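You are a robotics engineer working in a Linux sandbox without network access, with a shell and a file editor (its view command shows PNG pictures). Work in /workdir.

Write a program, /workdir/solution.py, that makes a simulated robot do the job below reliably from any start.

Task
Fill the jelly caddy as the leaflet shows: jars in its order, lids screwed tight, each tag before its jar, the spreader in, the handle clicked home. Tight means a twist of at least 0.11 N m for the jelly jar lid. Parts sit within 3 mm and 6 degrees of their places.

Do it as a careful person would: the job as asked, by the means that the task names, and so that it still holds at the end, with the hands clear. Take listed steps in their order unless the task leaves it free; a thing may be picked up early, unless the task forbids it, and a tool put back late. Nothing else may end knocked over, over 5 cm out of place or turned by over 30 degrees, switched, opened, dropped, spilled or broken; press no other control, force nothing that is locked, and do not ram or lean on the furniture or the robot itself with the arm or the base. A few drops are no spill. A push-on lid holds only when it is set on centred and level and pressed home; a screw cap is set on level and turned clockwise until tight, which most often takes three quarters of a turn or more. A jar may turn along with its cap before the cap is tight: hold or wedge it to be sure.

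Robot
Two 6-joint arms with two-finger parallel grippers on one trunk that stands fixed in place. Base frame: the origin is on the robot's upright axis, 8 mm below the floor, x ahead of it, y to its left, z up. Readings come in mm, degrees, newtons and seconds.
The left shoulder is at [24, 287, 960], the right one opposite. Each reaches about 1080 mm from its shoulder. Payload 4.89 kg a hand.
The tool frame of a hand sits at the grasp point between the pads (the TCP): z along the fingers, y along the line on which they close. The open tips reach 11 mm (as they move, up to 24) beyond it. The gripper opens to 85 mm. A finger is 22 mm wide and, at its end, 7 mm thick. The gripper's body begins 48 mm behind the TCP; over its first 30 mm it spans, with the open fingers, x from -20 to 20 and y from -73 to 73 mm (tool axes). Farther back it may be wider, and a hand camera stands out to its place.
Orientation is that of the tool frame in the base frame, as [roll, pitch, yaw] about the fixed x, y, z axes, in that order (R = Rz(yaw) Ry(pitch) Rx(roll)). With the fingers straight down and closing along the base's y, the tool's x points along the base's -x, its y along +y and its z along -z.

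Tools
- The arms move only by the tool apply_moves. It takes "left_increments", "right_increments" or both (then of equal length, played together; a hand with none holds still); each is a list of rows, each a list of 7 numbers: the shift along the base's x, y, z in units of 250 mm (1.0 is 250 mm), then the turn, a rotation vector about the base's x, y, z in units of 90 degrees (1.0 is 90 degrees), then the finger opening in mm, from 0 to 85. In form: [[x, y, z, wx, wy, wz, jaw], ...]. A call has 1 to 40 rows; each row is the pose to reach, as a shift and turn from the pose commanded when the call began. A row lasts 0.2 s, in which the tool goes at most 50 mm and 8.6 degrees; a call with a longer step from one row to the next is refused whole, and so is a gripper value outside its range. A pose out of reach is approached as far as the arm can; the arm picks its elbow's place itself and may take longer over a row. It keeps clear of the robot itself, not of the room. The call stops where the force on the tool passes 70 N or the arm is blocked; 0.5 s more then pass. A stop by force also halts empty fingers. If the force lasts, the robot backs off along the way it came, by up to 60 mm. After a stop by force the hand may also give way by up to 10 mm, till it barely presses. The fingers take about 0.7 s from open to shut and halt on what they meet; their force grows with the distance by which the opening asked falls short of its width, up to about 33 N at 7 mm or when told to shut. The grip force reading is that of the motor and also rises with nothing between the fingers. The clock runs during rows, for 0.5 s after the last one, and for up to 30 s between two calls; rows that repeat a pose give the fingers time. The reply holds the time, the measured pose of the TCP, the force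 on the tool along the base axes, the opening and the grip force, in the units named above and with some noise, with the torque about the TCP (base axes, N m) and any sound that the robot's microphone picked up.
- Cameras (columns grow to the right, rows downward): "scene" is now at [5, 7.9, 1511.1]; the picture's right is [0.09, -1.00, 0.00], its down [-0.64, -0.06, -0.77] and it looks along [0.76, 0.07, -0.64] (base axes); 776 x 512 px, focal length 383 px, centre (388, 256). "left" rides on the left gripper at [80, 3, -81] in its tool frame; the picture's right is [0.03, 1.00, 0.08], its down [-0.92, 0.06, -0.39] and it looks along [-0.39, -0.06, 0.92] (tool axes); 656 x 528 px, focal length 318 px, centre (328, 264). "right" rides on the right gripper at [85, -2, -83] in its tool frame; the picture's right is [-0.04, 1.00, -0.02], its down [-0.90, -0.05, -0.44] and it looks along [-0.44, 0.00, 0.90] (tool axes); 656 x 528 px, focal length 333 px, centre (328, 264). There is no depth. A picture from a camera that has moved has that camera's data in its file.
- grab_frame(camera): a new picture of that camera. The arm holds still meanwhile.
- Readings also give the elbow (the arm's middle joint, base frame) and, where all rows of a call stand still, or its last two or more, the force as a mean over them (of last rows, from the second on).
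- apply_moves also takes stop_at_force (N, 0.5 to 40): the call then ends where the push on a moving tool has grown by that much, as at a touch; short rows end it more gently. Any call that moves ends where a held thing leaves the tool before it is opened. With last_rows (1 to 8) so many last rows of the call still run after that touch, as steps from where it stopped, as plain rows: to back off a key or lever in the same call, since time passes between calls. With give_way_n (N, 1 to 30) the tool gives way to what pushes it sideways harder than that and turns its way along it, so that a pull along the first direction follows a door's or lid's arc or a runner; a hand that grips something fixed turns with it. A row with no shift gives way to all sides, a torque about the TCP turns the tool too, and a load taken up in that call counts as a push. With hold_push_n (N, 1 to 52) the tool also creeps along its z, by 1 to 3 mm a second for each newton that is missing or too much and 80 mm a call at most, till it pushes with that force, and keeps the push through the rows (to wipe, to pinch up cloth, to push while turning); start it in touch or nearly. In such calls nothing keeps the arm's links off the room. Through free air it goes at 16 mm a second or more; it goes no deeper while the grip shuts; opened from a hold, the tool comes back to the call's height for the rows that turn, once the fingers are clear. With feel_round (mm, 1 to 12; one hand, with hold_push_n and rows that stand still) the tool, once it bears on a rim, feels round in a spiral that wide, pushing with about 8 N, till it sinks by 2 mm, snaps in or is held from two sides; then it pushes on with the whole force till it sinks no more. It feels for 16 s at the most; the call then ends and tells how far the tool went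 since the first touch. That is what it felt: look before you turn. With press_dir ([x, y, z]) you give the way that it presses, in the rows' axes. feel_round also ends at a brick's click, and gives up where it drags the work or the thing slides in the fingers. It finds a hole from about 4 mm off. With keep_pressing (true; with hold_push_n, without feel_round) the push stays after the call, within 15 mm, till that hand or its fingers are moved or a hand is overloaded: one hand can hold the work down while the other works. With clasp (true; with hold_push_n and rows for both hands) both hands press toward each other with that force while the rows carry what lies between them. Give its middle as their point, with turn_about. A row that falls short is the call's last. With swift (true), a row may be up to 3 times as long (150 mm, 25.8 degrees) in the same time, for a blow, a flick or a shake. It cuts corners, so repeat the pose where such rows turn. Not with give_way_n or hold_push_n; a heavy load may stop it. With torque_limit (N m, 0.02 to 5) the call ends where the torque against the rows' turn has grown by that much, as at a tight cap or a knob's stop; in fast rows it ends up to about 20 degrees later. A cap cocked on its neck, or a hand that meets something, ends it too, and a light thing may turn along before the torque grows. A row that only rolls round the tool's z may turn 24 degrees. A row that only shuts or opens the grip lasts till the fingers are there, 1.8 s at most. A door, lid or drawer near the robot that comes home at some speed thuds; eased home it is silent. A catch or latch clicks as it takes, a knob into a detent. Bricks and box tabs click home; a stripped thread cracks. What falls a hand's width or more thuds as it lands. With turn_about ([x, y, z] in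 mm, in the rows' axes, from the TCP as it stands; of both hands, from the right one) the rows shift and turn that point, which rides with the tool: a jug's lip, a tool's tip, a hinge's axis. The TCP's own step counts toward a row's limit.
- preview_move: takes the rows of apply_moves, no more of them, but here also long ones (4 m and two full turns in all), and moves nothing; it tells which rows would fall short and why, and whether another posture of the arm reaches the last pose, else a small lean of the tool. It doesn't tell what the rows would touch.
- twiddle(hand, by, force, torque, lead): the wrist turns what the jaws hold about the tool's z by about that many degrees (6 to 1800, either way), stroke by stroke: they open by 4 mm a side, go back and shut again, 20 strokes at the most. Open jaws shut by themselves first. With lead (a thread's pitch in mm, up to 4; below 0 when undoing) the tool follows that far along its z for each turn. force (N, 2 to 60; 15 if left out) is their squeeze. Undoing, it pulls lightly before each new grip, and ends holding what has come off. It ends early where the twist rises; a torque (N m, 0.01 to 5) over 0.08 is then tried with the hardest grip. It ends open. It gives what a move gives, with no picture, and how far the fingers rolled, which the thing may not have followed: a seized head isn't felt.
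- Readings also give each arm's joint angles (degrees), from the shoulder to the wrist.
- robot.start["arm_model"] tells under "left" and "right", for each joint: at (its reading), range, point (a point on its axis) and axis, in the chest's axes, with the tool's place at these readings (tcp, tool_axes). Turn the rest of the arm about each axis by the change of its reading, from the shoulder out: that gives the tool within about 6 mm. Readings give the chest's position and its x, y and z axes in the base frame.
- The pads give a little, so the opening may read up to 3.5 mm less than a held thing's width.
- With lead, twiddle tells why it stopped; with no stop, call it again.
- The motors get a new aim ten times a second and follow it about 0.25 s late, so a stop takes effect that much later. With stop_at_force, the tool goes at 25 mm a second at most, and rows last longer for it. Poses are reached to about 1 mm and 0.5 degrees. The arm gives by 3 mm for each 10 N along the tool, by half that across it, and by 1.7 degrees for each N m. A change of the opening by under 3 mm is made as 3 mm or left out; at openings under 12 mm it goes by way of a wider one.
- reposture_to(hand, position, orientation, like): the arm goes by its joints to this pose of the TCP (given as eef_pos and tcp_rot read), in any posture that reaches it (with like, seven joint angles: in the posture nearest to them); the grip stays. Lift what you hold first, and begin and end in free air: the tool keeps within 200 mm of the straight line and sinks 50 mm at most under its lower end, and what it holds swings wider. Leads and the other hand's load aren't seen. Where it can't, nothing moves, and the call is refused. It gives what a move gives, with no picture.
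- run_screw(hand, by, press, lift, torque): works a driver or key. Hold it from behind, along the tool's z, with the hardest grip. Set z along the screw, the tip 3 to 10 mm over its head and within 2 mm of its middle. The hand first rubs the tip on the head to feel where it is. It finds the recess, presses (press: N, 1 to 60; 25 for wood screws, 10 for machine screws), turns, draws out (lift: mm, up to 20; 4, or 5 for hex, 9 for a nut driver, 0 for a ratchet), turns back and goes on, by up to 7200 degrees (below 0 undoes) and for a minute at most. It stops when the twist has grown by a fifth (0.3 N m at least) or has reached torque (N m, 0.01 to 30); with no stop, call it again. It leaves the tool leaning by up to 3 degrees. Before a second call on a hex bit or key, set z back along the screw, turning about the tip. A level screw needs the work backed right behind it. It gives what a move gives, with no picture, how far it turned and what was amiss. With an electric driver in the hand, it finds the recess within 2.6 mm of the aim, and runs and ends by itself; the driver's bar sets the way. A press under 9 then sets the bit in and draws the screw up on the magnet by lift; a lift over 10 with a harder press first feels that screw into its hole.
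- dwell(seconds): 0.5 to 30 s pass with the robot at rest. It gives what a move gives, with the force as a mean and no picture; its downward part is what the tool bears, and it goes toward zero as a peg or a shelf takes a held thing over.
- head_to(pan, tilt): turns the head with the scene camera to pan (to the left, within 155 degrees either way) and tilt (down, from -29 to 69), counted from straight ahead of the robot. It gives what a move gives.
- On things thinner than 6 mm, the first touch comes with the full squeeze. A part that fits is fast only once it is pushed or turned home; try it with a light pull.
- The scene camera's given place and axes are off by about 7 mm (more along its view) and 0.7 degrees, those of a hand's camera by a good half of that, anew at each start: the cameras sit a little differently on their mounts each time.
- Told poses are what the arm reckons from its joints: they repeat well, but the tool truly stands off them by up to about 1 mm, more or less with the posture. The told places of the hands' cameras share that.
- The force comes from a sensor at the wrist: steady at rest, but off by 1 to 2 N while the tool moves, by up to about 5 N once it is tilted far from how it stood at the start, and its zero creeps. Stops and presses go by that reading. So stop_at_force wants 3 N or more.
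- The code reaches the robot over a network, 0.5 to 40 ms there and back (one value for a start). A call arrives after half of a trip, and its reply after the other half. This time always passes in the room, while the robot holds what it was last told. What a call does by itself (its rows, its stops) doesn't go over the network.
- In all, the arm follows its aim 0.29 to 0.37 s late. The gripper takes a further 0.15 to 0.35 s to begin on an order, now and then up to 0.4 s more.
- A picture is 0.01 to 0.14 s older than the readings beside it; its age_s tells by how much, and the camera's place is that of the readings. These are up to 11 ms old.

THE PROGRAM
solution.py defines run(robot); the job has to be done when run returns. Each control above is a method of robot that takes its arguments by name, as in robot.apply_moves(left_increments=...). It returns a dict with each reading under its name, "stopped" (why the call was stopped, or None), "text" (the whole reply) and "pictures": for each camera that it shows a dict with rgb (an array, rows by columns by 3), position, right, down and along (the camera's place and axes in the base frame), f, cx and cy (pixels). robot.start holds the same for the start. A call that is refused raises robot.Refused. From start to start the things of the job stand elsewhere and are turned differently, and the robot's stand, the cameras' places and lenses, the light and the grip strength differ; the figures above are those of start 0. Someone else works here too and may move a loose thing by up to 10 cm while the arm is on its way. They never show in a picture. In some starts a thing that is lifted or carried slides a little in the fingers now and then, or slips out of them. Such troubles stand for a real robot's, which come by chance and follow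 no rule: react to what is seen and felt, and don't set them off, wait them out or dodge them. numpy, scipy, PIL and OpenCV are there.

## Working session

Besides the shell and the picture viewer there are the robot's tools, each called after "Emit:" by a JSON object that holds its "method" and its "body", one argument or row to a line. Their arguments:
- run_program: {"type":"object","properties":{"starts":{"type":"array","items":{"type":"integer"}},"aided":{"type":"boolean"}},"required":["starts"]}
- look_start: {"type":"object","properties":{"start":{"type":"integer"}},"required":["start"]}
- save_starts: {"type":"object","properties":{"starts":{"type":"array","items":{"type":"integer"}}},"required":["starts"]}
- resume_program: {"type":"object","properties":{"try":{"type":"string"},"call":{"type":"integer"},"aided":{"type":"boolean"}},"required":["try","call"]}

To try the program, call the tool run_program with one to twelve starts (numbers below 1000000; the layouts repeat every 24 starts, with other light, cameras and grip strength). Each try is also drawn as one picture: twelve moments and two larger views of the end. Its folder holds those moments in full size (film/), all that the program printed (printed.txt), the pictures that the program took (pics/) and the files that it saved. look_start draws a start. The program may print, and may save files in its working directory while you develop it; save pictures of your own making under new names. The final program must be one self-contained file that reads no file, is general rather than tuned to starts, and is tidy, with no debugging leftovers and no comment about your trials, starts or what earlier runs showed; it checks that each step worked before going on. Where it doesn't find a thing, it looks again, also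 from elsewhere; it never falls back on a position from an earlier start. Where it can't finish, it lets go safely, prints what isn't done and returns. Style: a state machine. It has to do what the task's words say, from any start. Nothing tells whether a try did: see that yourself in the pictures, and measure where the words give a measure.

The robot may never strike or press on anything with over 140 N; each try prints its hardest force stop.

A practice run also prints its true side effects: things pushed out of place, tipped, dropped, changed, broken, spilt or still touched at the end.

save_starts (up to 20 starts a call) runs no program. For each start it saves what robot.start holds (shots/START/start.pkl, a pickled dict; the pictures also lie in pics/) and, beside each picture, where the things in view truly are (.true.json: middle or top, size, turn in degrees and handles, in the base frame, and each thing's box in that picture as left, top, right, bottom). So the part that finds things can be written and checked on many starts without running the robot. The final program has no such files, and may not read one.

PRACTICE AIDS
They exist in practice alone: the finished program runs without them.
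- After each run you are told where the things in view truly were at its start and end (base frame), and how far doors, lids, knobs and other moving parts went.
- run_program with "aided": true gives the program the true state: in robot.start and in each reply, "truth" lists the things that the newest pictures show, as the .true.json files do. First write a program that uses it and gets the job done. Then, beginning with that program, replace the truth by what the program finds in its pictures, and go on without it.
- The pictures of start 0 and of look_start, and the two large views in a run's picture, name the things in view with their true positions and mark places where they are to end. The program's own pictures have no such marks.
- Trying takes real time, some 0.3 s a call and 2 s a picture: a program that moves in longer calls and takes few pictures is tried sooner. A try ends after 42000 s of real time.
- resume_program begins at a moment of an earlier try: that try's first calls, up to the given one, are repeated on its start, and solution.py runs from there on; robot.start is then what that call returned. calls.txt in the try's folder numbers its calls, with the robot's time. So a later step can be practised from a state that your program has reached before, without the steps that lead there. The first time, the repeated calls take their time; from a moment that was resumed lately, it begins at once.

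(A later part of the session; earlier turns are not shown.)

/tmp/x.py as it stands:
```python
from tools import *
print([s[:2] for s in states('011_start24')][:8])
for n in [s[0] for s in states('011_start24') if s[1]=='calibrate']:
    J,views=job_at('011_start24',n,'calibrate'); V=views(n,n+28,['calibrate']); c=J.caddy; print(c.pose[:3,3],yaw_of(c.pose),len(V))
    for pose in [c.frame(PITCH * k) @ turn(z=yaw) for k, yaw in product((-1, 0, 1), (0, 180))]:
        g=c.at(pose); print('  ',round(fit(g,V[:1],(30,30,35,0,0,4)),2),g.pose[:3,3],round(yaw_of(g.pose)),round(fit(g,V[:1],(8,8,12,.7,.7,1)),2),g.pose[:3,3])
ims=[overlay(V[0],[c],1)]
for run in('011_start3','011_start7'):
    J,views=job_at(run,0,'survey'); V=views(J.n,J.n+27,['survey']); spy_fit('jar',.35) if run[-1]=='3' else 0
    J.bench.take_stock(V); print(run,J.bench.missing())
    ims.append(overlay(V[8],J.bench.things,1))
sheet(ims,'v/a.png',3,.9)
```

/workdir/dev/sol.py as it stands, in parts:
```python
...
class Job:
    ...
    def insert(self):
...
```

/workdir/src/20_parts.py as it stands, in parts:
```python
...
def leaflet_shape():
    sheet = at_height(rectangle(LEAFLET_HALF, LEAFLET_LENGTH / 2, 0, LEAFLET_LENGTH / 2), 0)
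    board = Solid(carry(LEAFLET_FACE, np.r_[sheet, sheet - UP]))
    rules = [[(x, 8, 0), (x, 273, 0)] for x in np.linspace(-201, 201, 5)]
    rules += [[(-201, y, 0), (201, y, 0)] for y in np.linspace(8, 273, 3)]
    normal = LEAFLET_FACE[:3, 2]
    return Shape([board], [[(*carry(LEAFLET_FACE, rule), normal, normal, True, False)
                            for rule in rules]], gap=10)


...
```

```bash
cd /workdir && cat src/60_planner.py; cat dev/spy.py dev/watch.py dev/resume.py dev/ed.py dev/lg.sh dev/par.sh
```

```text
# ---------------------------------------------------------------- planning

RISE, BACK = 28.0, 65.0  # how far a part is lifted straight up, and an empty hand drawn back
LINK_RADIUS = 68.0


@dataclass(eq=False)
class Grasp:
    pose: np.ndarray  # of the tool, in the part's frame
    width: float
    cost: float
    final: bool = True  # whether the part can be put into its seat with it

    @property
    def opening(self):
        return self.width + 13

    @property
    def release(self):
        return self.width + 8


def pinch(thing, point, yaw, tilt, width, bite, cost=0.0, aside=0.0, roll=0.0, final=True):
    """A grasp whose finger tips reach by bite beyond a point of the part."""
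    width *= thing.scale
    pose = (shift(*np.multiply(point, thing.scale)) @ turn(x=roll) @ turn(z=yaw)
            @ turn(y=180 - tilt) @ shift(aside, 0, bite - tip_length(width)))
    return Grasp(pose, width, cost + slant(thing.pose @ pose), final)


def slant(tool):
    """The cost of holding the fingers other than straight down."""
    return ((180 - lean_of(tool)) / 35) ** 2


def upright_grasps(thing):
    tilts = range(-60, 61, 10)
    if thing.kind == "tag":
        point = (0, 0, TAG_TOP - 6)
        return [grasp for yaw, tilt in product((0, 180), tilts)
                for grasp in (pinch(thing, point, yaw, tilt, TAG_THICKNESS, 7),
                              pinch(thing, point, yaw + 90, tilt, TAG_LENGTH, 7, cost=3))]
    if thing.kind == "spreader":
        return [pinch(thing, (0, 0, SPREADER_TOP - 9), yaw, tilt, SPREADER_THICKNESS, 8)
                for yaw, tilt in product((0, 180), tilts)]
    if thing.kind == "jar":
        return ([pinch(thing, (0, 0, JAR_SHOULDER - 4), yaw, tilt, JAR_FLATS, 7)
                 for yaw, tilt in product(range(30, 360, 60), tilts)]
                + [pinch(thing, (0, 0, JAR_TOP - 8), yaw, tilt, 2 * NECK_RADIUS, 1, 4, final=False)
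                   for yaw, tilt in product(range(0, 360, 15), tilts)])
    if thing.kind == "lid":
        return [pinch(thing, (0, 0, 2.8 + abs(tilt) / 15), yaw, tilt, 2 * LID_RADIUS, 0,
                      aside=-6 * np.sign(tilt), final=tilt == 0)
                for yaw, tilt in product(range(0, 360, 20), tilts)]
    return [pinch(thing, (0, 0, BAR_HEIGHT), yaw, tilt, 2 * BAR_RADIUS, 11, roll=roll)
            for yaw, tilt, roll in product((0, 180), tilts[3:-3], tilts)]


# Where a part that lies anyhow can be pinched: the headings and the roll of the closing line,
# the width, the points, and whether the pads' very corners will do.
PINCHES = {
    "tag": [((0, 180), 0, TAG_THICKNESS, list(product((-14, 0, 14), [0], (7, 28))), False),
            ((90, 270), 0, TAG_LENGTH, [(0, 0, z) for z in (8, 19, 26)], True),
            ((0, 180), 90, TAG_TOP, [(x, 0, TAG_TOP / 2) for x in (-12, 0, 12)], True)],
    "spreader": [((0, 180), 0, SPREADER_THICKNESS, [(0, 0, z) for z in (10, 45, 78)], False),
                 ((90, 270), 0, 9.4, [(0, 0, z) for z in (12, 32)], True),
                 ((90, 270), 0, 22.0, [(0, 0, 74)], True)],
    "jar": [(range(30, 360, 60), 0, JAR_FLATS, [(0, 0, z) for z in (12, 34)], False),
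            (range(0, 360, 15), 0, 2 * NECK_RADIUS, [(0, 0, JAR_TOP - 4)], False)],
    "lid": [(range(0, 360, 20), 0, 2 * LID_RADIUS, [(0, 0, z) for z in (3, LID_TOP - 3)], True)],
}


def all_round_grasps(thing):
    angles = range(-180, 180, 15)
    if thing.kind == "handle":
        return [pinch(thing, (0, 0, BAR_HEIGHT), yaw, tilt, 2 * BAR_RADIUS, 5, roll=roll)
                for yaw, tilt, roll in product((0, 180), (-20, 0, 20), angles)]
    grasps, skin = [], thing.shape.skin * thing.scale
    for yaws, roll, width, points, corners in PINCHES[thing.kind]:
        holds = [(0, 6, 0)] + corners * [(0, 1.1, 1), (-9.9, 1.1, 2), (9.9, 1.1, 2)]
        for yaw, tilt, point, (aside, bite, cost) in product(yaws, angles, points, holds):
            grasp = pinch(thing, point, yaw, tilt, width, bite, cost, aside, roll)
            if (lean_of(thing.pose @ grasp.pose) > 100
                    and hand_gap(skin, grasp.pose, grasp.width + 3) > 0):
                clear = lowest(grasp.pose, finger_solids(round(width))) > KINDS[thing.kind].depth + 2
                grasp.final = clear and thing.kind != "lid" and width != 2 * NECK_RADIUS
                grasps.append(grasp)
    return grasps


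def grasps_of(thing):
    grasps = upright_grasps(thing) if lean_of(thing.pose) < 15 else all_round_grasps(thing)
    return sorted(grasps, key=lambda grasp: grasp.cost)


def hand_gap(cloud, tool, opening):
    """How near the hand comes to any of some points (30 at most)."""
    local = (cloud - tool[:3, 3]) @ tool[:3, :3]
    gap = 30.0
    for solids, middle, half, slack in ((finger_solids(round(opening)), -35, (45, 100, 90), 0),
                                        (WRIST_SOLIDS, -180, (135, 80, 135), 8)):
        near = local[(np.abs(local - middle * UP) < half).all(axis=1)]
        gap = min(gap, *(solid.distance(near).min(initial=99) - slack for solid in solids))
    return gap


@dataclass
class Move:
    """One pick and place."""

    arm: Arm
    thing: Thing
    grasp: Grasp
    goal: np.ndarray
    cost: float
    seat: Seat = None


class Planner:
    """Finds grasps and ways among the things as they stand now, with one of them set apart."""

    def __init__(self, bench, thing=None):
        self.bench, self.thing = bench, thing
        self.cloud = np.concatenate([other.skin for other in bench.things if other is not thing])

    def gap(self, arm, tool, opening, hold=None):
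        """How near the arm, its hand and a held thing come to anything else (30 at most)."""
        spine, table = arm.spine(tool), self.bench.table
        gaps = [hand_gap(self.cloud, tool, opening),
                max(hand_gap(self.bench.clutter, tool, opening) - 8, 1.6),
                min(cdist(spine, self.cloud).min(), spine[:, 2].min() - table) - LINK_RADIUS,
                5 * (lowest(tool, finger_solids(round(opening))) - table),
                lowest(tool, WRIST_SOLIDS) - table - 8]
        if hold is not None:
            load = self.thing.at(tool @ hold)
            near = cdist([load.middle], self.cloud)[0] < load.shape.radius + 35
            gaps.append(load.distance(self.cloud[near]).min(initial=99))
        return min(gaps)

    def strain(self, arm, pose, grasp, opening):
        """How awkward it is to take or leave the thing at a pose; infinite where it can't be."""
        tool = pose @ grasp.pose
        raised = shift(z=RISE) @ tool
        if not (arm.reaches(tool, 2) and arm.reaches(raised, 2)):
            return np.inf
        stations = [(tool @ shift(z=-back), None) for back in np.linspace(0, BACK, 4)]
        stations += [(arm.drawn_in(shift(z=up) @ raised @ shift(z=-back)), inverse(grasp.pose))
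                     for up, back in ((0, 0), (0, BACK), (50, BACK), (100, BACK))]
        gap = np.inf
        for station, hold in stations:
            gap = min(gap, self.gap(arm, station, opening, hold))
            if gap < 1.5:
                return np.inf
        stretch, roll, _ = arm.posture(raised)
        return 10 / gap + (roll / 150) ** 2 + 15 / (LONGEST_STRETCH + 5 - stretch)

    def takers(self, arms):
        """The grasps by which the thing can be taken where it is."""
        return (grasp for grasp in grasps_of(self.thing) if any(
            np.isfinite(self.strain(arm, self.thing.pose, grasp, grasp.opening)) for arm in arms))

    def best_move(self, arms, start, goals, grasps):
        """The easiest way to bring the thing from one pose to any of some others in one go."""
        best, bound = None, np.inf
        for grasp, arm in product(grasps, arms):
            within = [goal for goal in goals if lean_of(goal @ grasp.pose) > 85
                      and grasp.cost + slant(goal @ grasp.pose) + 1 < bound
                      and arm.reaches(goal @ grasp.pose)]
            taking = grasp.cost + self.strain(arm, start, grasp, grasp.opening) if within else np.inf
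            for goal in within if taking < bound else ():
                cost = taking + slant(goal @ grasp.pose) + self.strain(arm, goal, grasp, grasp.release)
                if cost < bound:
                    best, bound = Move(arm, self.thing, grasp, goal, cost), cost
        return best

    def free_spots(self, arms, rest):
        """Some places for the thing on the bare table, the roomiest and handiest first."""
        bench, thing, places = self.bench, self.thing, []
        ground = prism(bench.ground, -1e4, 1e4)
        obstacles = KDTree(np.r_[self.cloud, bench.clutter][:, :2])
        resting = thing.resting(turn(*rest), bench.table)
        outline = thing.shape.skin[::len(thing.shape.skin) // 60 + 1] * thing.scale
        yaws = range(0, 360, 45) if any(rest) else range(0, KINDS[thing.kind].symmetry, 30)
        for spot, yaw in product(bench.grid(0, 35), yaws):
            pose = shift(*spot) @ turn(z=yaw) @ resting
            points = carry(pose, outline)
            room = obstacles.query(points[:, :2])[0].min()
            if room > 25 and ground.distance(points).max() < 10:
                spans = cdist([pose[:3, 3]], [arm.base for arm in arms])
                places.append((2 * spans.mean() - 6 * min(room, 80), pose))
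        return [pose for _, pose in sorted(places, key=lambda place: place[0])[:300:5]]

    def seat_poses(self, seat):
        """The poses in which the thing can be seated; a lid needs room for the hand to turn."""
        poses = self.thing.alike(self.bench.caddy.frame(*seat.spot))
        if seat.kind == "lid":
            grasp = grasps_of(self.thing.at(poses[0]))[0]
            if min(hand_gap(self.cloud, pose @ grasp.pose, grasp.release) for pose in poses) < 1.5:
                return []
        return poses

    def move_to_seat(self, arms, seat, start=None):
        thing = self.thing if start is None else self.thing.at(start)
        grasps = [grasp for grasp in grasps_of(thing) if grasp.final]
        move = self.best_move(arms, thing.pose, self.seat_poses(seat), grasps)
        if move:
            move.seat = seat
        return move

    def move_to_stopover(self, arms, seat, suits=lambda pose: True):
        """A move to a spot on the table from which the thing's seat is easier to reach."""
        grasps, moves = list(self.takers(arms)), []
        rests = KINDS[seat.kind].rests[:1 if lean_of(self.thing.pose) < 15 else None]
        for rest in rests if grasps else ():
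            firsts = (self.best_move(arms, self.thing.pose, self.thing.alike(spot), grasps)
                      for spot in self.free_spots(arms, rest))
            for first in islice((move for move in firsts if move and suits(move.goal)), 4):
                second = self.move_to_seat(arms, seat, first.goal)
                first.cost += second.cost if second else 60 + lean_of(first.goal) + 20 * first.goal[0, 2]
                moves.append(first)
        return min(moves, key=lambda move: move.cost, default=None)

    def unhindered(self, arms, seat):
        """Whether the hand can get at the thing, and at its seat."""
        goals = self.seat_poses(seat)[:1]
        return any(self.takers(arms)) and any(
            grasp.final and np.isfinite(self.strain(arm, goal, grasp, grasp.release))
            for goal in goals for grasp, arm in product(grasps_of(self.thing.at(goal)), arms))

    def move_aside(self, arms, seat, wanted, its_seat):
        """A move that takes the thing out of a wanted part's way, if it is in the way."""
        def frees(pose):
            home, self.thing.pose = self.thing.pose, pose
            planner = Planner(self.bench, wanted)
            self.thing.pose = home
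            return planner.unhindered(arms, its_seat)

        return self.move_to_stopover(arms, seat, frees) if frees(shift(z=-1000)) else None

    def place_to_leave(self, arm, grasp):
        """A pose on the table at which the thing can be left with the grasp that holds it."""
        goals = (goal for rest in KINDS[self.thing.kind].rests
                 for spot in self.free_spots([arm], rest) for goal in self.thing.alike(spot))
        return next((goal for goal in goals
                     if np.isfinite(self.strain(arm, goal, grasp, grasp.release))), None)

    def route(self, arm, goal, hold=None):
        """Poses that take an arm up, across and down to a goal, as low as is safe."""
        ends, routes = (arm.aim, goal), []
        hang = max(tool[2, 3] - lowest(tool, finger_solids(0) + WRIST_SOLIDS) for tool in ends)
        if hold is not None:
            hang = max(tool[2, 3] - lowest(tool @ hold, self.thing.shape.solids) for tool in ends)
        base = self.bench.table + hang + (150 if hold is None else 85)
        for inward, extra in product((0, 90), (0, 35, 70, 130)):
            tops = [arm.drawn_in(shift(-inward, 0, max(base + extra - tool[2, 3], 0)) @ tool)
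                    for tool in ends]
            stops = [arm.aim, *tops, goal]
            poses = [pose for a, b in zip(stops, stops[1:])
                     for pose in arm.line(a, b, 35 if hold is None else 22)]
            gaps = np.array([self.gap(arm, pose, max(arm.jaw, arm.opening), hold) for pose in poses])
            if gaps.min() >= min(20, gaps[0], gaps[-1]):
                return poses
            routes.append((np.exp(-gaps / 5).sum(), gaps.min(), poses))
        _, gap, poses = min(routes, key=lambda route: route[0])
        if gap < 0:
            raise Trouble("there is no free way for the hand")
        return poses

    def lookout(self, arm, worker, seat):
        """A pose from which the free arm sees the seat, and how the held thing may have slid."""
        thing, point = self.thing, self.bench.caddy.outward(seat.spot)
        busy = np.r_[worker.spine(worker.pose), carry(worker.pose, HAND_SPINE)]
        foot = thing.skin[thing.shape.skin[:, 2] < 25]
        best, best_merit = None, 0.0
        for yaw, tilt, distance in product(range(-15, 106, 15), (25, 45, 60), (250, 320, 400)):
            tool = arm.watching(point, -arm.sign * yaw, tilt, distance + thing.shape.radius / 2)
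            spine = np.r_[arm.spine(tool), carry(tool, HAND_SPINE)]
            if not arm.reaches(tool, 10) or cdist(spine, busy).min() < 2 * LINK_RADIUS + 75:
                continue
            eye = carry(tool, arm.camera[:3, 3])
            hidden = np.any([other.hides(foot, eye) for other in self.bench.things], axis=0)
            merit = (0.1 + abs(unit(point - eye) @ worker.pose[:3, 1])) * (1.4 - hidden.mean())
            if merit / distance > best_merit and self.gap(arm, tool, WIDE_OPEN) > 20:
                best, best_merit = tool, merit / distance
        return best
import pickle as _pk, builtins as _bi, time as _tm
_out = open('out.txt', 'w')
np.set_printoptions(precision=2, suppress=True, linewidth=200)
def log(*a): _bi.print(*a, file=_out, flush=True)
class Spy:
    def __init__(s, robot):
        s.robot, s.start, s.n, s.last, s.pics, s.tag = robot, robot.start, 0, robot.start, [], ''
        s.Refused = robot.Refused; s.truth = robot.start.get('truth')
        s.f = open('pics.pkl', 'wb'); _pk.dump(s.slim(robot.start), s.f)
    def slim(s, r):
        r = dict(r); r['pictures'] = {c: {k: v for k, v in p.items() if k != 'rgb'} for c, p in (r.get('pictures') or {}).items()}; return r
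    def __getattr__(s, name):
        def call(**kw):
            s.n += 1
            r = getattr(s.robot, name)(**kw)
            if name == 'grab_frame':
                s.truth = r.get('truth')
                q = s.slim(r); q.update(side=kw['camera'], n=s.n, tag=s.tag, read={k: v for k, v in s.last.items() if k not in ('truth', 'pictures', 'text')})
                _pk.dump(q, s.f); s.f.flush()
            elif 'time' in r: s.last = r
            return r
        return call
import traceback as _tb
_J = []
def _fit(thing, views, scope, *a, _f=fit, **k):
    before = thing.pose; r = _f(thing, views, scope, *a, **k)
    tag = _J[0].robot.tag
    if tag not in ('survey', 'find_caddy', 'calibrate'):
        log(f'      fit {thing} n={len(views)} {r:.2f}', untwist(inverse(before) @ thing.pose))
        if thing.kind not in ('caddy', 'leaflet') or r < .5:
            ims = []
            for v in views[:3]:
                im = cv2.resize(np.clip(v.rgb, 0, 255).astype(np.uint8), None, fx=2, fy=2, interpolation=cv2.INTER_CUBIC)
                others = [*_J[0].bench.things, thing]
                for t, c in ((_J[0].caddy, (255, 255, 255)), (thing, (0, 255, 255))):
                    for q in np.round(Trace(t, v, 2, others).pixels * 2).astype(int): im[q[1]:q[1] + 2, q[0]:q[0] + 2] = c
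                if thing.shape.radius < 80:
                    c = v.project(thing.middle) * 2; im = cv2.getRectSubPix(im, (480, 400), (float(c[0]), float(c[1])))
                ims.append(im[::-1, ::-1, ::-1])
            h = min(i.shape[0] for i in ims)
            cv2.imwrite(f'f{_J[0].robot.n:04d}_{tag}_{thing.kind}.jpg', np.hstack([i[:h] for i in ims]))
    return r
fit = _fit
def _note(self, reply, _f=Arm.note):
    _f(self, reply)
    if _J:
        extra = [l for l in reply['text'].split('\n') if not l.startswith(('left_', 'right_', 'time', 'chest', 'head', 'truth')) and 'joints allow' not in l]
        log(f'    {_J[0].robot.n} {self.side[0]}', self.pose[:3, 3].round(1), f'r{self.posture(self.pose)[1]:.0f} w{self.opening}', 'F', self.force, 'T', self.torque.round(2), ' '.join(extra).replace('; the commanded pose is now the measured one', '')[:200])
Arm.note = _note
def _wrap(name):
    f = getattr(Job, name)
    def g(self):
        self.robot.tag = name; t0 = _tm.process_time()
        log(f'  {name.upper()} @{self.robot.n} t={self.robot.last["time"]:.0f}')
        _dump(self, name)
        try: r = f(self)
        except Exception as e:
            log('!! TROUBLE', name, self.robot.n, repr(e))
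            if not isinstance(e, Trouble): log(_tb.format_exc())
            if name in ('survey', 'choose'): self.troubles += _IMPATIENCE
            raise
        if name == 'survey':
            for t in self.bench.things: log('      ', t, t.pose[:3, 3].round(1), round(yaw_of(t.pose)), round(lean_of(t.pose)))
        if name == 'choose' and r == State.APPROACH:
            m = self.move; log(f'== {self.robot.n} {m.thing} {m.thing.middle.round()} {m.arm.side} tilt {180 - lean_of(m.grasp.pose):.0f} w{m.grasp.width:.0f} cost {m.cost:.1f} ->', m.seat or 'stopover', m.goal[:3, 3].round(), f'{_tm.process_time() - t0:.0f}s')
        if name == 'let_go': log('   => in', self.move.thing, 'offers', self.offers, 'turned', round(self.seat.turned))
        return r
    setattr(Job, name, g)
_IMPATIENCE = 6
import sys as _sys, types as _ty, zlib as _zl, base64 as _b64
_m = _sys.modules['sol'] = _ty.ModuleType('sol')
for _c in (Thing, Bench, Seat, Move, Grasp, Arm, Job, State):
    _c.__module__ = 'sol'; setattr(_m, _c.__name__, _c)
Spy.__reduce__ = lambda s: (int, ())
_sf = open('states.pkl', 'wb')
def _dump(j, name):
    for a in j.arms: a.reply = {k: v for k, v in a.reply.items() if k != 'pictures'}
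    _pk.dump((j.robot.n, name, _zl.compress(_pk.dumps(j))), _sf); _sf.flush()
for _s in State: _wrap(_s.name.lower())
_RESUME = None
def run(robot):
    spy = Spy(robot); state = State.FIND_CADDY
    if _RESUME:
        spy.n, name, blob = _RESUME; j = _pk.loads(_zl.decompress(_b64.b64decode(blob))); state = State[name.upper()]
        j.robot = spy; spy.last = j.arms[0].reply
        for a in j.arms: a.robot = spy
        _patch(j)
    else: j = Job(spy)
    _J.append(j); j.run(state); log('END', j.robot.n, 'troubles', j.troubles, f'cpu {_tm.process_time():.0f}')
"""resume.py RUN CALL [state] [patch code]: build solution.py to go on from a saved state"""
import pickle,sys,base64,os
def states(run):
    f=open(f'/workdir/runs/{run}/states.pkl','rb'); out=[]
    try:
        while True: out.append(pickle.load(f))
    except EOFError: return out
if __name__=='__main__':
    run,n=sys.argv[1],int(sys.argv[2]); want=sys.argv[3] if len(sys.argv)>3 else None
    S=[s for s in states(run) if s[0]==n]; s=([s for s in S if s[1]==want] or S)[0]
    os.system('cd /workdir; python3 dev/build.py dev/spy.py dev/watch.py')
    code=sys.argv[4] if len(sys.argv)>4 else 'pass'
    open('/workdir/solution.py','a').write(f'\n_RESUME={(n,want or s[1],base64.b64encode(s[2]))!r}\ndef _patch(j):\n'+''.join('    '+l+'\n' for l in code.split('\n')))
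    print('resume at',n,want or s[1])
def sub(p,a,b):
    import glob
    p=glob.glob('/workdir/src/'+p+'*')[0] if len(p)==2 else p
    s=open(p).read(); assert a in s,(p,a); open(p,'w').write(s.replace(a,b))
def between(p,a,b,new):
    import glob
    p=glob.glob('/workdir/src/'+p+'*')[0] if len(p)==2 else p
    s=open(p).read(); i=s.index(a); j=s.index(b,i+1) if b else len(s); open(p,'w').write(s[:i]+new+s[j:])
sed -E 's/(left|right) joints allow[^]]*\]//g; s/; the commanded pose is now the measured one//; s/ \((left|right) hand\)//; s/  +/ /g; s/\[ /[/g; s/ \]/]/g' /workdir/runs/$1/out.txt
export OMP_NUM_THREADS=1 OPENBLAS_NUM_THREADS=1; cd /workdir; python3 dev/build.py
(python3 $1 24 1 2 3 28 5 > /tmp/a 2>&1 &  python3 $1 6 7 8 9 10 11 >/tmp/b 2>&1; wait); cat /tmp/a /tmp/b
python3 dev/sheet.py v/a.png ${2:-3} 1 0 v/s{24,1,2,3,28,5,6,7,8,9,10,11}.png
```

```bash
cd /workdir && cat > /tmp/e.py <<'E'
import sys; sys.path.insert(0,'dev'); from ed import *
sub('20',"normal, normal, True, False)\n","normal, normal, True, False, False)\n")
E
python3 /tmp/e.py; python3 dev/build.py; cat dev/x.py dev/t17.py dev/tools.py dev/t13.py dev/t15.py; nproc
```

```text
from tools import *
disc = at_height(np.concatenate([polygon(radius, 30) for radius in (9, 13, 16)]),LID_TOP); out=[]
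for s in (1,2,4,5,6,9,10,11,24,32):
    J,views=job_at(f'011_start{s}',0,'choose'); V=views(0,J.n,['survey'])
    out+=[np.median(unevenness(t,disc,UP,closest_views(t,V,8),J.bench.things)) for t in J.bench.all('lid')]
print(np.sort(out)[[0,10,25,-5,-4,-3,-2,-1]]*100)
"""t17 RUN:CALL ... replay surveys"""
from tools import *
import time
ims=[]; a0=Bench.admit; b0=sol.busy_spots
def admit(self,g,views):
    n=list(self.things); a0(self,g,views); new=[t for t in self.things if t not in n]; g=sorted(g,key=lambda p:-p[0])
    print('  ',g[0][1].kind,[f'{s:.2f}' for s,t in g if t in new],'| others',[f'{s:.2f}@{t.middle.round()}' for s,t in g if all(np.linalg.norm(t.middle-x.middle)>8 for x in new)][:2])
    if len(self.ground):
        for t in new or [g[0][1]]: print('     ->',t.middle.round(),round(lean_of(t.pose))); ims.extend(overlay(v,[t],2,110 if t.kind!='handle' else 400) for v in closest_views(t,views,3))
def busy(*a):
    for s in b0(*a): print(s.round().astype(int),end=''); yield s
c0=Bench.confirm
def confirm(self,t,views):
    print(f'{t.kind[0]}{fit(t.at(t.pose),closest_views(t,views),(2,2,2,.5,.5,1),[o for o in self.things if o is not t]):.2f}',end=' '); return c0(self,t,views)
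u0=sol.unevenness
def un(*a):
    r=u0(*a); print('u',np.round(r,2),end=' '); return r
Bench.confirm=confirm; sol.unevenness=un; Bench.admit=admit; sol.busy_spots=busy
for a in sys.argv[1:]:
    run,n=a.split(':'); J,views=job_at(run,int(n),'survey'); end=[s[0] for s in states(run) if s[0]>J.n][0]; V=views(J.n,end,['survey']); t0=time.time(); J.bench.stocked=len(J.bench.ground)>0
    print(run,J.n,len(V)); J.bench.take_stock(V); print('   missing',J.bench.missing(),f'{time.time()-t0:.0f}s')
if ims: sheet([cv2.resize(i,(220,220)) for i in ims],'v/a.png',6)
import pickle,sys,glob
sys.path.insert(0,'/workdir/dev')
from sol import *
import sol
from sheet import sheet
np.set_printoptions(precision=2,suppress=True,linewidth=170)
def tool_of(rd,side):
    T=np.eye(4); T[:3,3]=rd[side+'_eef_pos']; T[:3,:3]=Rotation.from_euler('xyz',rd[side+'_tcp_rot'],degrees=True).as_matrix(); return T
def overlay(view,things,zoom=3,size=None,centre=None,others=(),grow=1):
    im=np.clip(view.rgb,0,255).astype(np.uint8); o=np.zeros(2)
    if size:
        c=np.round(view.project(things[0].middle if centre is None else centre)); size=(size,size) if np.isscalar(size) else size
        o=c-np.array(size)//2; im=cv2.warpAffine(im,np.float32([[1,0,-o[0]],[0,1,-o[1]]]),size)
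    im=cv2.resize(im,None,fx=zoom,fy=zoom,interpolation=cv2.INTER_CUBIC)
    for t in things:
        for p in Trace(t,view,2,[x for x in others if x is not t],grow).pixels:
            q=np.round((p-o+.5)*zoom-.5).astype(int)
            if 0<=q[0]<im.shape[1] and 0<=q[1]<im.shape[0]: im[q[1]:q[1]+1+(zoom>2.5),q[0]:q[0]+1+(zoom>2.5)]=(0,255,255)
    return im[::-1,::-1].copy() if view.hands else im
FLAVOURS=tuple(HUES)
KIND={'jar':'jar','lid':'lid','tag':'tag','caddy':'caddy','spreader':'spreader','handle':'handle','holder':'holder'}
def from_truth(t,s):
    return Thing(KIND[t['name'].split()[-1]],shift(*t['centre'][:2],t['foot_top_z'][0])@turn(z=t['yaw']),s,t['name'].split()[0] if t['name'].split()[0] in FLAVOURS else '')
from PIL import Image
def load(d):
    """records of a run made under Spy, with rgb from its pics folder"""
    d=d if d.startswith('/') else '/workdir/runs/'+d
    f=open(d+'/pics.pkl','rb'); start=pickle.load(f); R=[]
    try:
        while True: R.append(pickle.load(f))
    except EOFError: pass
    files=[p for p in sorted(glob.glob(d+'/pics/*.png'),key=lambda p:int(p.split('/')[-1].split('_')[0]))]
    for r,p in zip(R,files[-len(R):]): 
        assert p.endswith(r['side']+'.png'); r['file']=p
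    return start,R
def view_of(r,mounts):
    s=r['side']; p=dict(r['pictures'][s],rgb=np.array(Image.open(r['file']).convert('RGB')))
    v=View(p,mounts[s]) if s=='scene' else View(p,mounts[s],[(tool_of(r["read"],s),finger_solids(round(r["read"][s+"_gripper_width"])))])
    v.rec=r; return v
def truths(R):
    out={}
    for r in R:
        for t in r['truth'] or []: out[(t['name'],tuple(np.round(np.array(t['centre'])/3)))]=t
    return list(out.values())
S8=(24,1,2,3,28,5,6,7,8,9,10,11)
def calibrated(s,tags=('survey','cal')):
    st,R=load(f'008_start{s}'); M,pose,sc=pickle.load(open(f'/workdir/runs/008_start{s}/cal.pkl','rb'))
    return [view_of(r,M) for r in R if r['tag'] in tags],Thing('caddy',pose,sc),view_of(R[0],M),truths(R)
def fake_arms(st):
    class R: pass
    R.start=dict(st); R.start['pictures']={k:dict(p,rgb=np.zeros((8,8,3))) for k,p in st['pictures'].items()}
    return [Arm(R,'right'),Arm(R,'left')]
def bench_at(run,n):
    d=pickle.load(open(f'/workdir/runs/{run}/bench{n}.pkl','rb')); T=[Thing(*t) for t in d['things']]
    B=Bench([t for t in T if t.kind=='caddy'][0],[t for t in T if t.kind=='leaflet'][0]); B.table=d['table']; B.clutter=d['clutter']; B.ground=d['ground']
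    for t in sorted(T,key=lambda t:t.kind!='holder'):
        if t.kind not in('caddy','leaflet'): B.add(t)
    st,R=load(run); M=dict(d['mounts'],scene=np.eye(4))
    return B,[view_of(r,M) for r in [r for r in R if r['n']<=n and r['tag']=='survey'][-12:]],st,R,M
def spy_fit(kind,least=.3):
    f0=sol.fit; t0=sol.tint_of
    def f1(t,*a,**k):
        r=f0(t,*a,**k)
        if t.kind==kind and r>least: print('  ',t.kind,t.middle.round(),round(lean_of(t.pose)),round(r,2))
        return r
    def t1(t,*a):
        r=t0(t,*a)
        if t.kind==kind: print('    tint',t.middle.round(),hue_of(r).round(),np.linalg.norm(r).round(2))
        return r
    sol.fit=f1; sol.tint_of=t1
import zlib
from resume import states
def job_at(run,n,name=None):
    """the job as saved at (or first after) call n, and a function for its views"""
    s=[s for s in states(run) if s[0]>=n and name in(None,s[1])][0]; J=pickle.loads(zlib.decompress(s[2])); J.n=s[0]
    st,R=load(run); M=dict({a.side:a.mount for a in J.arms},scene=np.eye(4))
    return J,lambda lo,hi,tags=None:[view_of(r,M) for r in R if lo<=r['n']<=hi and (not tags or r['tag'] in tags)]
from tools import *
import time
for s in map(int,sys.argv[1:]):
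    V,caddy,scene,T=calibrated(s,('survey','cal','leaflet')); z=caddy.pose[2,3]; sc=caddy.scale; t0=time.time()
    g=Thing('leaflet',np.eye(4))
    best_of(g,[shift(x,y,z)@turn(z=-90) for x in (900,1000,1100,1200) for y in range(-500,501,125)],[scene],((80,80,0,0,0,25),(20,20,15,0,0,6)))
    g.pose[2,3]=z; fit(g,[v for v in V if v.rec['tag']=='leaflet'],(50,35,0,0,0,6))
    B=Bench(caddy,g); B.take_stock(V); print(s,'missing',B.missing(),len(B.clutter),f'{time.time()-t0:.0f}s')
    pickle.dump(B,open(f'/workdir/runs/008_start{s}/bench.pkl','wb'))
    for p in scene.project(B.clutter).round().astype(int): cv2.circle(scene.rgb,tuple(map(int,p)),0,(255,0,0))
    Image.fromarray(overlay(scene,B.things,1.2,(530,240),caddy.middle+[80,100,0])).save(f'/workdir/v/s{s}.png')
from tools import *
import time
for s in map(int,sys.argv[1:]):
    st,R=load(f'008_start{s}'); B=pickle.load(open(f'/workdir/runs/008_start{s}/bench.pkl','rb'))
    J=Job.__new__(Job); J.arms=fake_arms(st); J.bench=B; J.surveyed=True; order=list(HUES)
    J.seats=[Seat(kind, spot, order[k] if KINDS[kind].count > 1 else "",True) for kind in STEPS for k, spot in enumerate(KINDS[kind].seats)]
    t0=time.time(); out=[]
    while J.undone():
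        try: J.choose()
        except Trouble as e:
            seat=J.undone()[0]; t=[t for t in B.things if seat.takes(t) and t not in B.caddy.guests][0]; out.append(f'FAIL({t} {t.middle.round()})')
            t.pose=B.caddy.frame(*seat.spot); B.add(t); continue
        m=J.move; out.append(f"{m.thing.kind[0]}{m.arm.side[0].upper()}{180-lean_of(m.grasp.pose):.0f}{'' if m.seat else '*'}:{m.cost:.0f}")
        m.thing.pose=m.goal; B.add(m.thing)
    print(s,' '.join(out),f'{time.time()-t0:.0f}s')
2
```

```bash
cd /workdir && export OMP_NUM_THREADS=1 OPENBLAS_NUM_THREADS=1; (python3 dev/x.py > /tmp/a 2>&1 & python3 dev/t17.py 011_start2:484 011_start10:350 > /tmp/b 2>&1; wait); cat /tmp/a /tmp/b
```

```text
[0.74 1.15 1.93 3.54 3.69 3.98 5.36 7.12]
011_start2 485 12
t0.69 t0.79 t0.76 t0.81 t0.79 j0.57 j0.58 j0.57 j0.54 j0.55 l0.71 l0.73 l0.75 l0.73 l0.67 [ 729 -235  743][ 769 -267  743][785  93 773][ 705 -267  743][777 157 763][777 -11 753][ 793 -339  743][761 221 763][785  21 793][769  77 803][769  53 753][745 181 753][ 745 -307  743][753 117 763]   spreader ['0.51'] | others ['0.50@[779.  22. 754.]', '0.50@[779.  22. 754.]']
     -> [744. 214. 753.] 90
   missing [] 48s
011_start10 351 12
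t0.88 t0.82 t0.84 t0.83 t0.84 j0.75 j0.76 j0.73 j0.72 j0.60 l0.74 [555  39 724][523  31 744]u [0.09 0.1  0.1  0.1 ] u []    lid ['0.72'] | others ['0.75@[ 571. -469.  726.]', '0.55@[ 728. -140.  785.]']
     -> [539.  37. 725.] 175
   missing [] 13s
```

```bash
cd /workdir && for s in 4 5 6 9; do echo "--- $s"; bash dev/lg.sh 011_start$s | grep -iE "sound|hear|snap|click|thud|crack" | cut -c1-220 | head -8; done; bash dev/lg.sh 011_start5 | grep -A14 "PRESS" | cut -c1-200 | head -20; bash dev/lg.sh 011_start5 | grep -B7 -A24 -m1 "SCREW" | cut -c1-160
```

```text
--- 4
 655 r [786.6 -0.9 888.7] r-151 w0.0 F [0.3 0. 0.7] T [0. 0.05 0.] heard: snap stopped in row 14: the force on the tool changed by as much as was asked; the commanded pose now lies on the row's line, as far along as the 
--- 5
 580 r [816.3 -26.3 887.3] r21 w0.0 F [-1.4 1. 15.7] T [-0.06 0.19 -0.02] heard: snap
--- 6
 541 r [701. 5.5 875.7] r26 w0.0 F [-1.8 -1.8 15.5] T [-0.03 -0.14 0.01] heard: snap
--- 9
 476 r [663.4 -201.1 876.2] r38 w0.0 F [-2.8 -0.6 13.9] T [-0.02 0.15 0.02] heard: snap
 PRESS @575 t=1362
 576 r [802. -28. 932.5] r-68 w0.0 F [1.3 0. -1.4] T [-0.03 0.14 -0.05] 
 577 l [429. 699.9 1080.1] r54 w85.1 F [0.5 -0.4 -0.4] T [0.07 0.03 0.] 
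 578 r [816.2 -26.6 907.] r21 w0.0 F [1.1 -0.4 -0.1] T [0.02 0.15 -0.03] 
 579 r [816.3 -26.6 888.7] r21 w0.0 F [1.2 -0.2 0.] T [-0.02 0.16 -0.03] stopped in row 13: the force on the tool changed by as much as was asked; the commanded pose now lies on the row's line, as far
 580 r [816.3 -26.3 887.3] r21 w0.0 F [-1.4 1. 15.7] T [-0.06 0.19 -0.02] heard: snap
 581 r [816.4 -26.3 887.2] r21 w0.0 F [-2.9 -0.1 24.5] T [-0.02 0.22 -0.01] 
 582 r [816.5 -26.3 887.2] r21 w0.0 F [-4.6 -1. 35.] T [-0.05 0.28 -0.01] 
 583 r [816.6 -26.3 887.] r21 w0.0 F [-5.8 -2.3 50.5] T [-0.07 0.29 -0.03] 
 584 r [816.7 -26.9 898.5] r21 w0.0 F [2.1 -0.8 -0.8] T [0.09 0.28 -0.05] 
 CHOOSE @584 t=1389
 SURVEY @584 t=1389
 585 r [429.6 -699.5 1080.4] r-54 w0.0 F [2.2 0.4 0.] T [-0.08 0.32 -0.05] 
 586 r [475.7 -156.7 1023.4] r15 w84.8 F [1.6 -1.1 -0.2] T [0.14 0.25 -0.05] 
 588 r [695.6 -156.8 1022.9] r10 w84.8 F [1.3 -0.7 -0.2] T [0.06 0.18 -0.03] 
 fit the caddy n=1 0.81 [-0.03 0.09 -0.56 -0. 0. 0.03]
 fit the lid n=2 0.74 [-0.56 -0.19 -0.23 0.12 1.45 -0.02]
 INSERT @321 t=806
 322 r [815.2 -94.3 833.7] r27 w42.9 F [1.2 0.6 -0.7] T [-0.1 0.15 -0.02] 
 323 r [815.4 -93.2 831.5] r27 w42.9 F [1.4 -0.1 -0.9] T [-0.01 0.2 -0.01] 
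 324 r [815.1 -94.3 828.6] r27 w42.9 F [1.9 -0.2 -0.1] T [0.01 0.25 -0.03] 
 325 r [815.6 -93.7 820.2] r27 w42.9 F [1.2 -0.4 0.2] T [-0.06 0.19 -0.02] stopped in row 12: the force on the tool changed by as much as was asked; the command
 SCREW @325 t=813
 326 r [815.5 -93.3 819.] r168 w42.9 F [1.4 -0.2 4.9] T [0.01 0.38 -0.01] 
 327 r [815.5 -93.4 819.] r168 w50.8 F [1.7 0.4 -0.6] T [-0.07 0.24 -0.03] 
 328 r [815.7 -93.1 816.3] r-168 w50.8 F [1.5 0.1 -0.4] T [-0.04 0.19 -0.03] 
 329 r [815.8 -93.4 816.5] r-168 w42.9 F [1.7 -0.3 -0.4] T [-0.03 0.23 -0.01] 
 330 r [815.5 -93.8 815.] r-30 w42.9 F [3.2 1.4 -0.2] T [-0.15 0.23 -0.15] stopped in row 20: the torque grew by the amount asked
 TIGHTEN @330 t=834
 331 r [815.3 -93.9 815.] r-28 w42.9 F [1. 0.4 -0.4] T [-0.13 0.25 0.01] 
 332 r [815.3 -93.9 815.] r-26 w42.9 F [2.4 0.6 -0.3] T [-0.08 0.38 0.04] 
 333 r [815.4 -93.6 815.] r-23 w42.9 F [2. -0.6 -0.1] T [0.07 0.28 0.15] 
 334 r [815.4 -93.6 815.] r-21 w42.9 F [1.4 -0.2 -0.5] T [0.02 0.15 0.15] 
 335 r [815.4 -93.7 814.9] r-18 w42.9 F [1.8 0. -0.8] T [-0.02 0.23 0.15] 
 336 r [815.4 -93.7 814.9] r-16 w42.9 F [2. -0.1 -0.1] T [0.01 0.24 0.16] 
 337 r [815.4 -93.7 814.9] r-13 w42.9 F [2. -0.3 -0.3] T [0.03 0.26 0.17] 
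 338 r [815.4 -93.8 814.8] r-11 w42.9 F [1.2 -0.4 -0.4] T [0.01 0.14 0.39] 
 LET_GO @338 t=842
 339 r [815.6 -94. 814.9] r-10 w50.8 F [1.8 0.6 -0.3] T [-0.1 0.27 -0.02] 
 340 r [815.2 -93. 879.7] r-10 w50.8 F [2.2 0.1 -0.5] T [-0.03 0.29 -0.03] 
 fit the lid n=1 0.75 [0.15 -0.59 -0.63 0.23 -0.08 -0.]
 => in the lid offers 0 turned 299
 CHOOSE @341 t=845
== 341 the lid [944. -300. 735.] right tilt 0 w42 cost 3.1 -> the mint lid [813. -161. 796.] 1s
 APPROACH @341 t=845
 342 l [430.2 699. 1080.5] r54 w85.1 F [0.2 -0.6 -0.3] T [0.07 0. 0.01] 
 343 r [943.7 -299.8 819.4] r-40 w56.1 F [1.7 0.3 0.1] T [-0.05 0.23 -0.02] 
```

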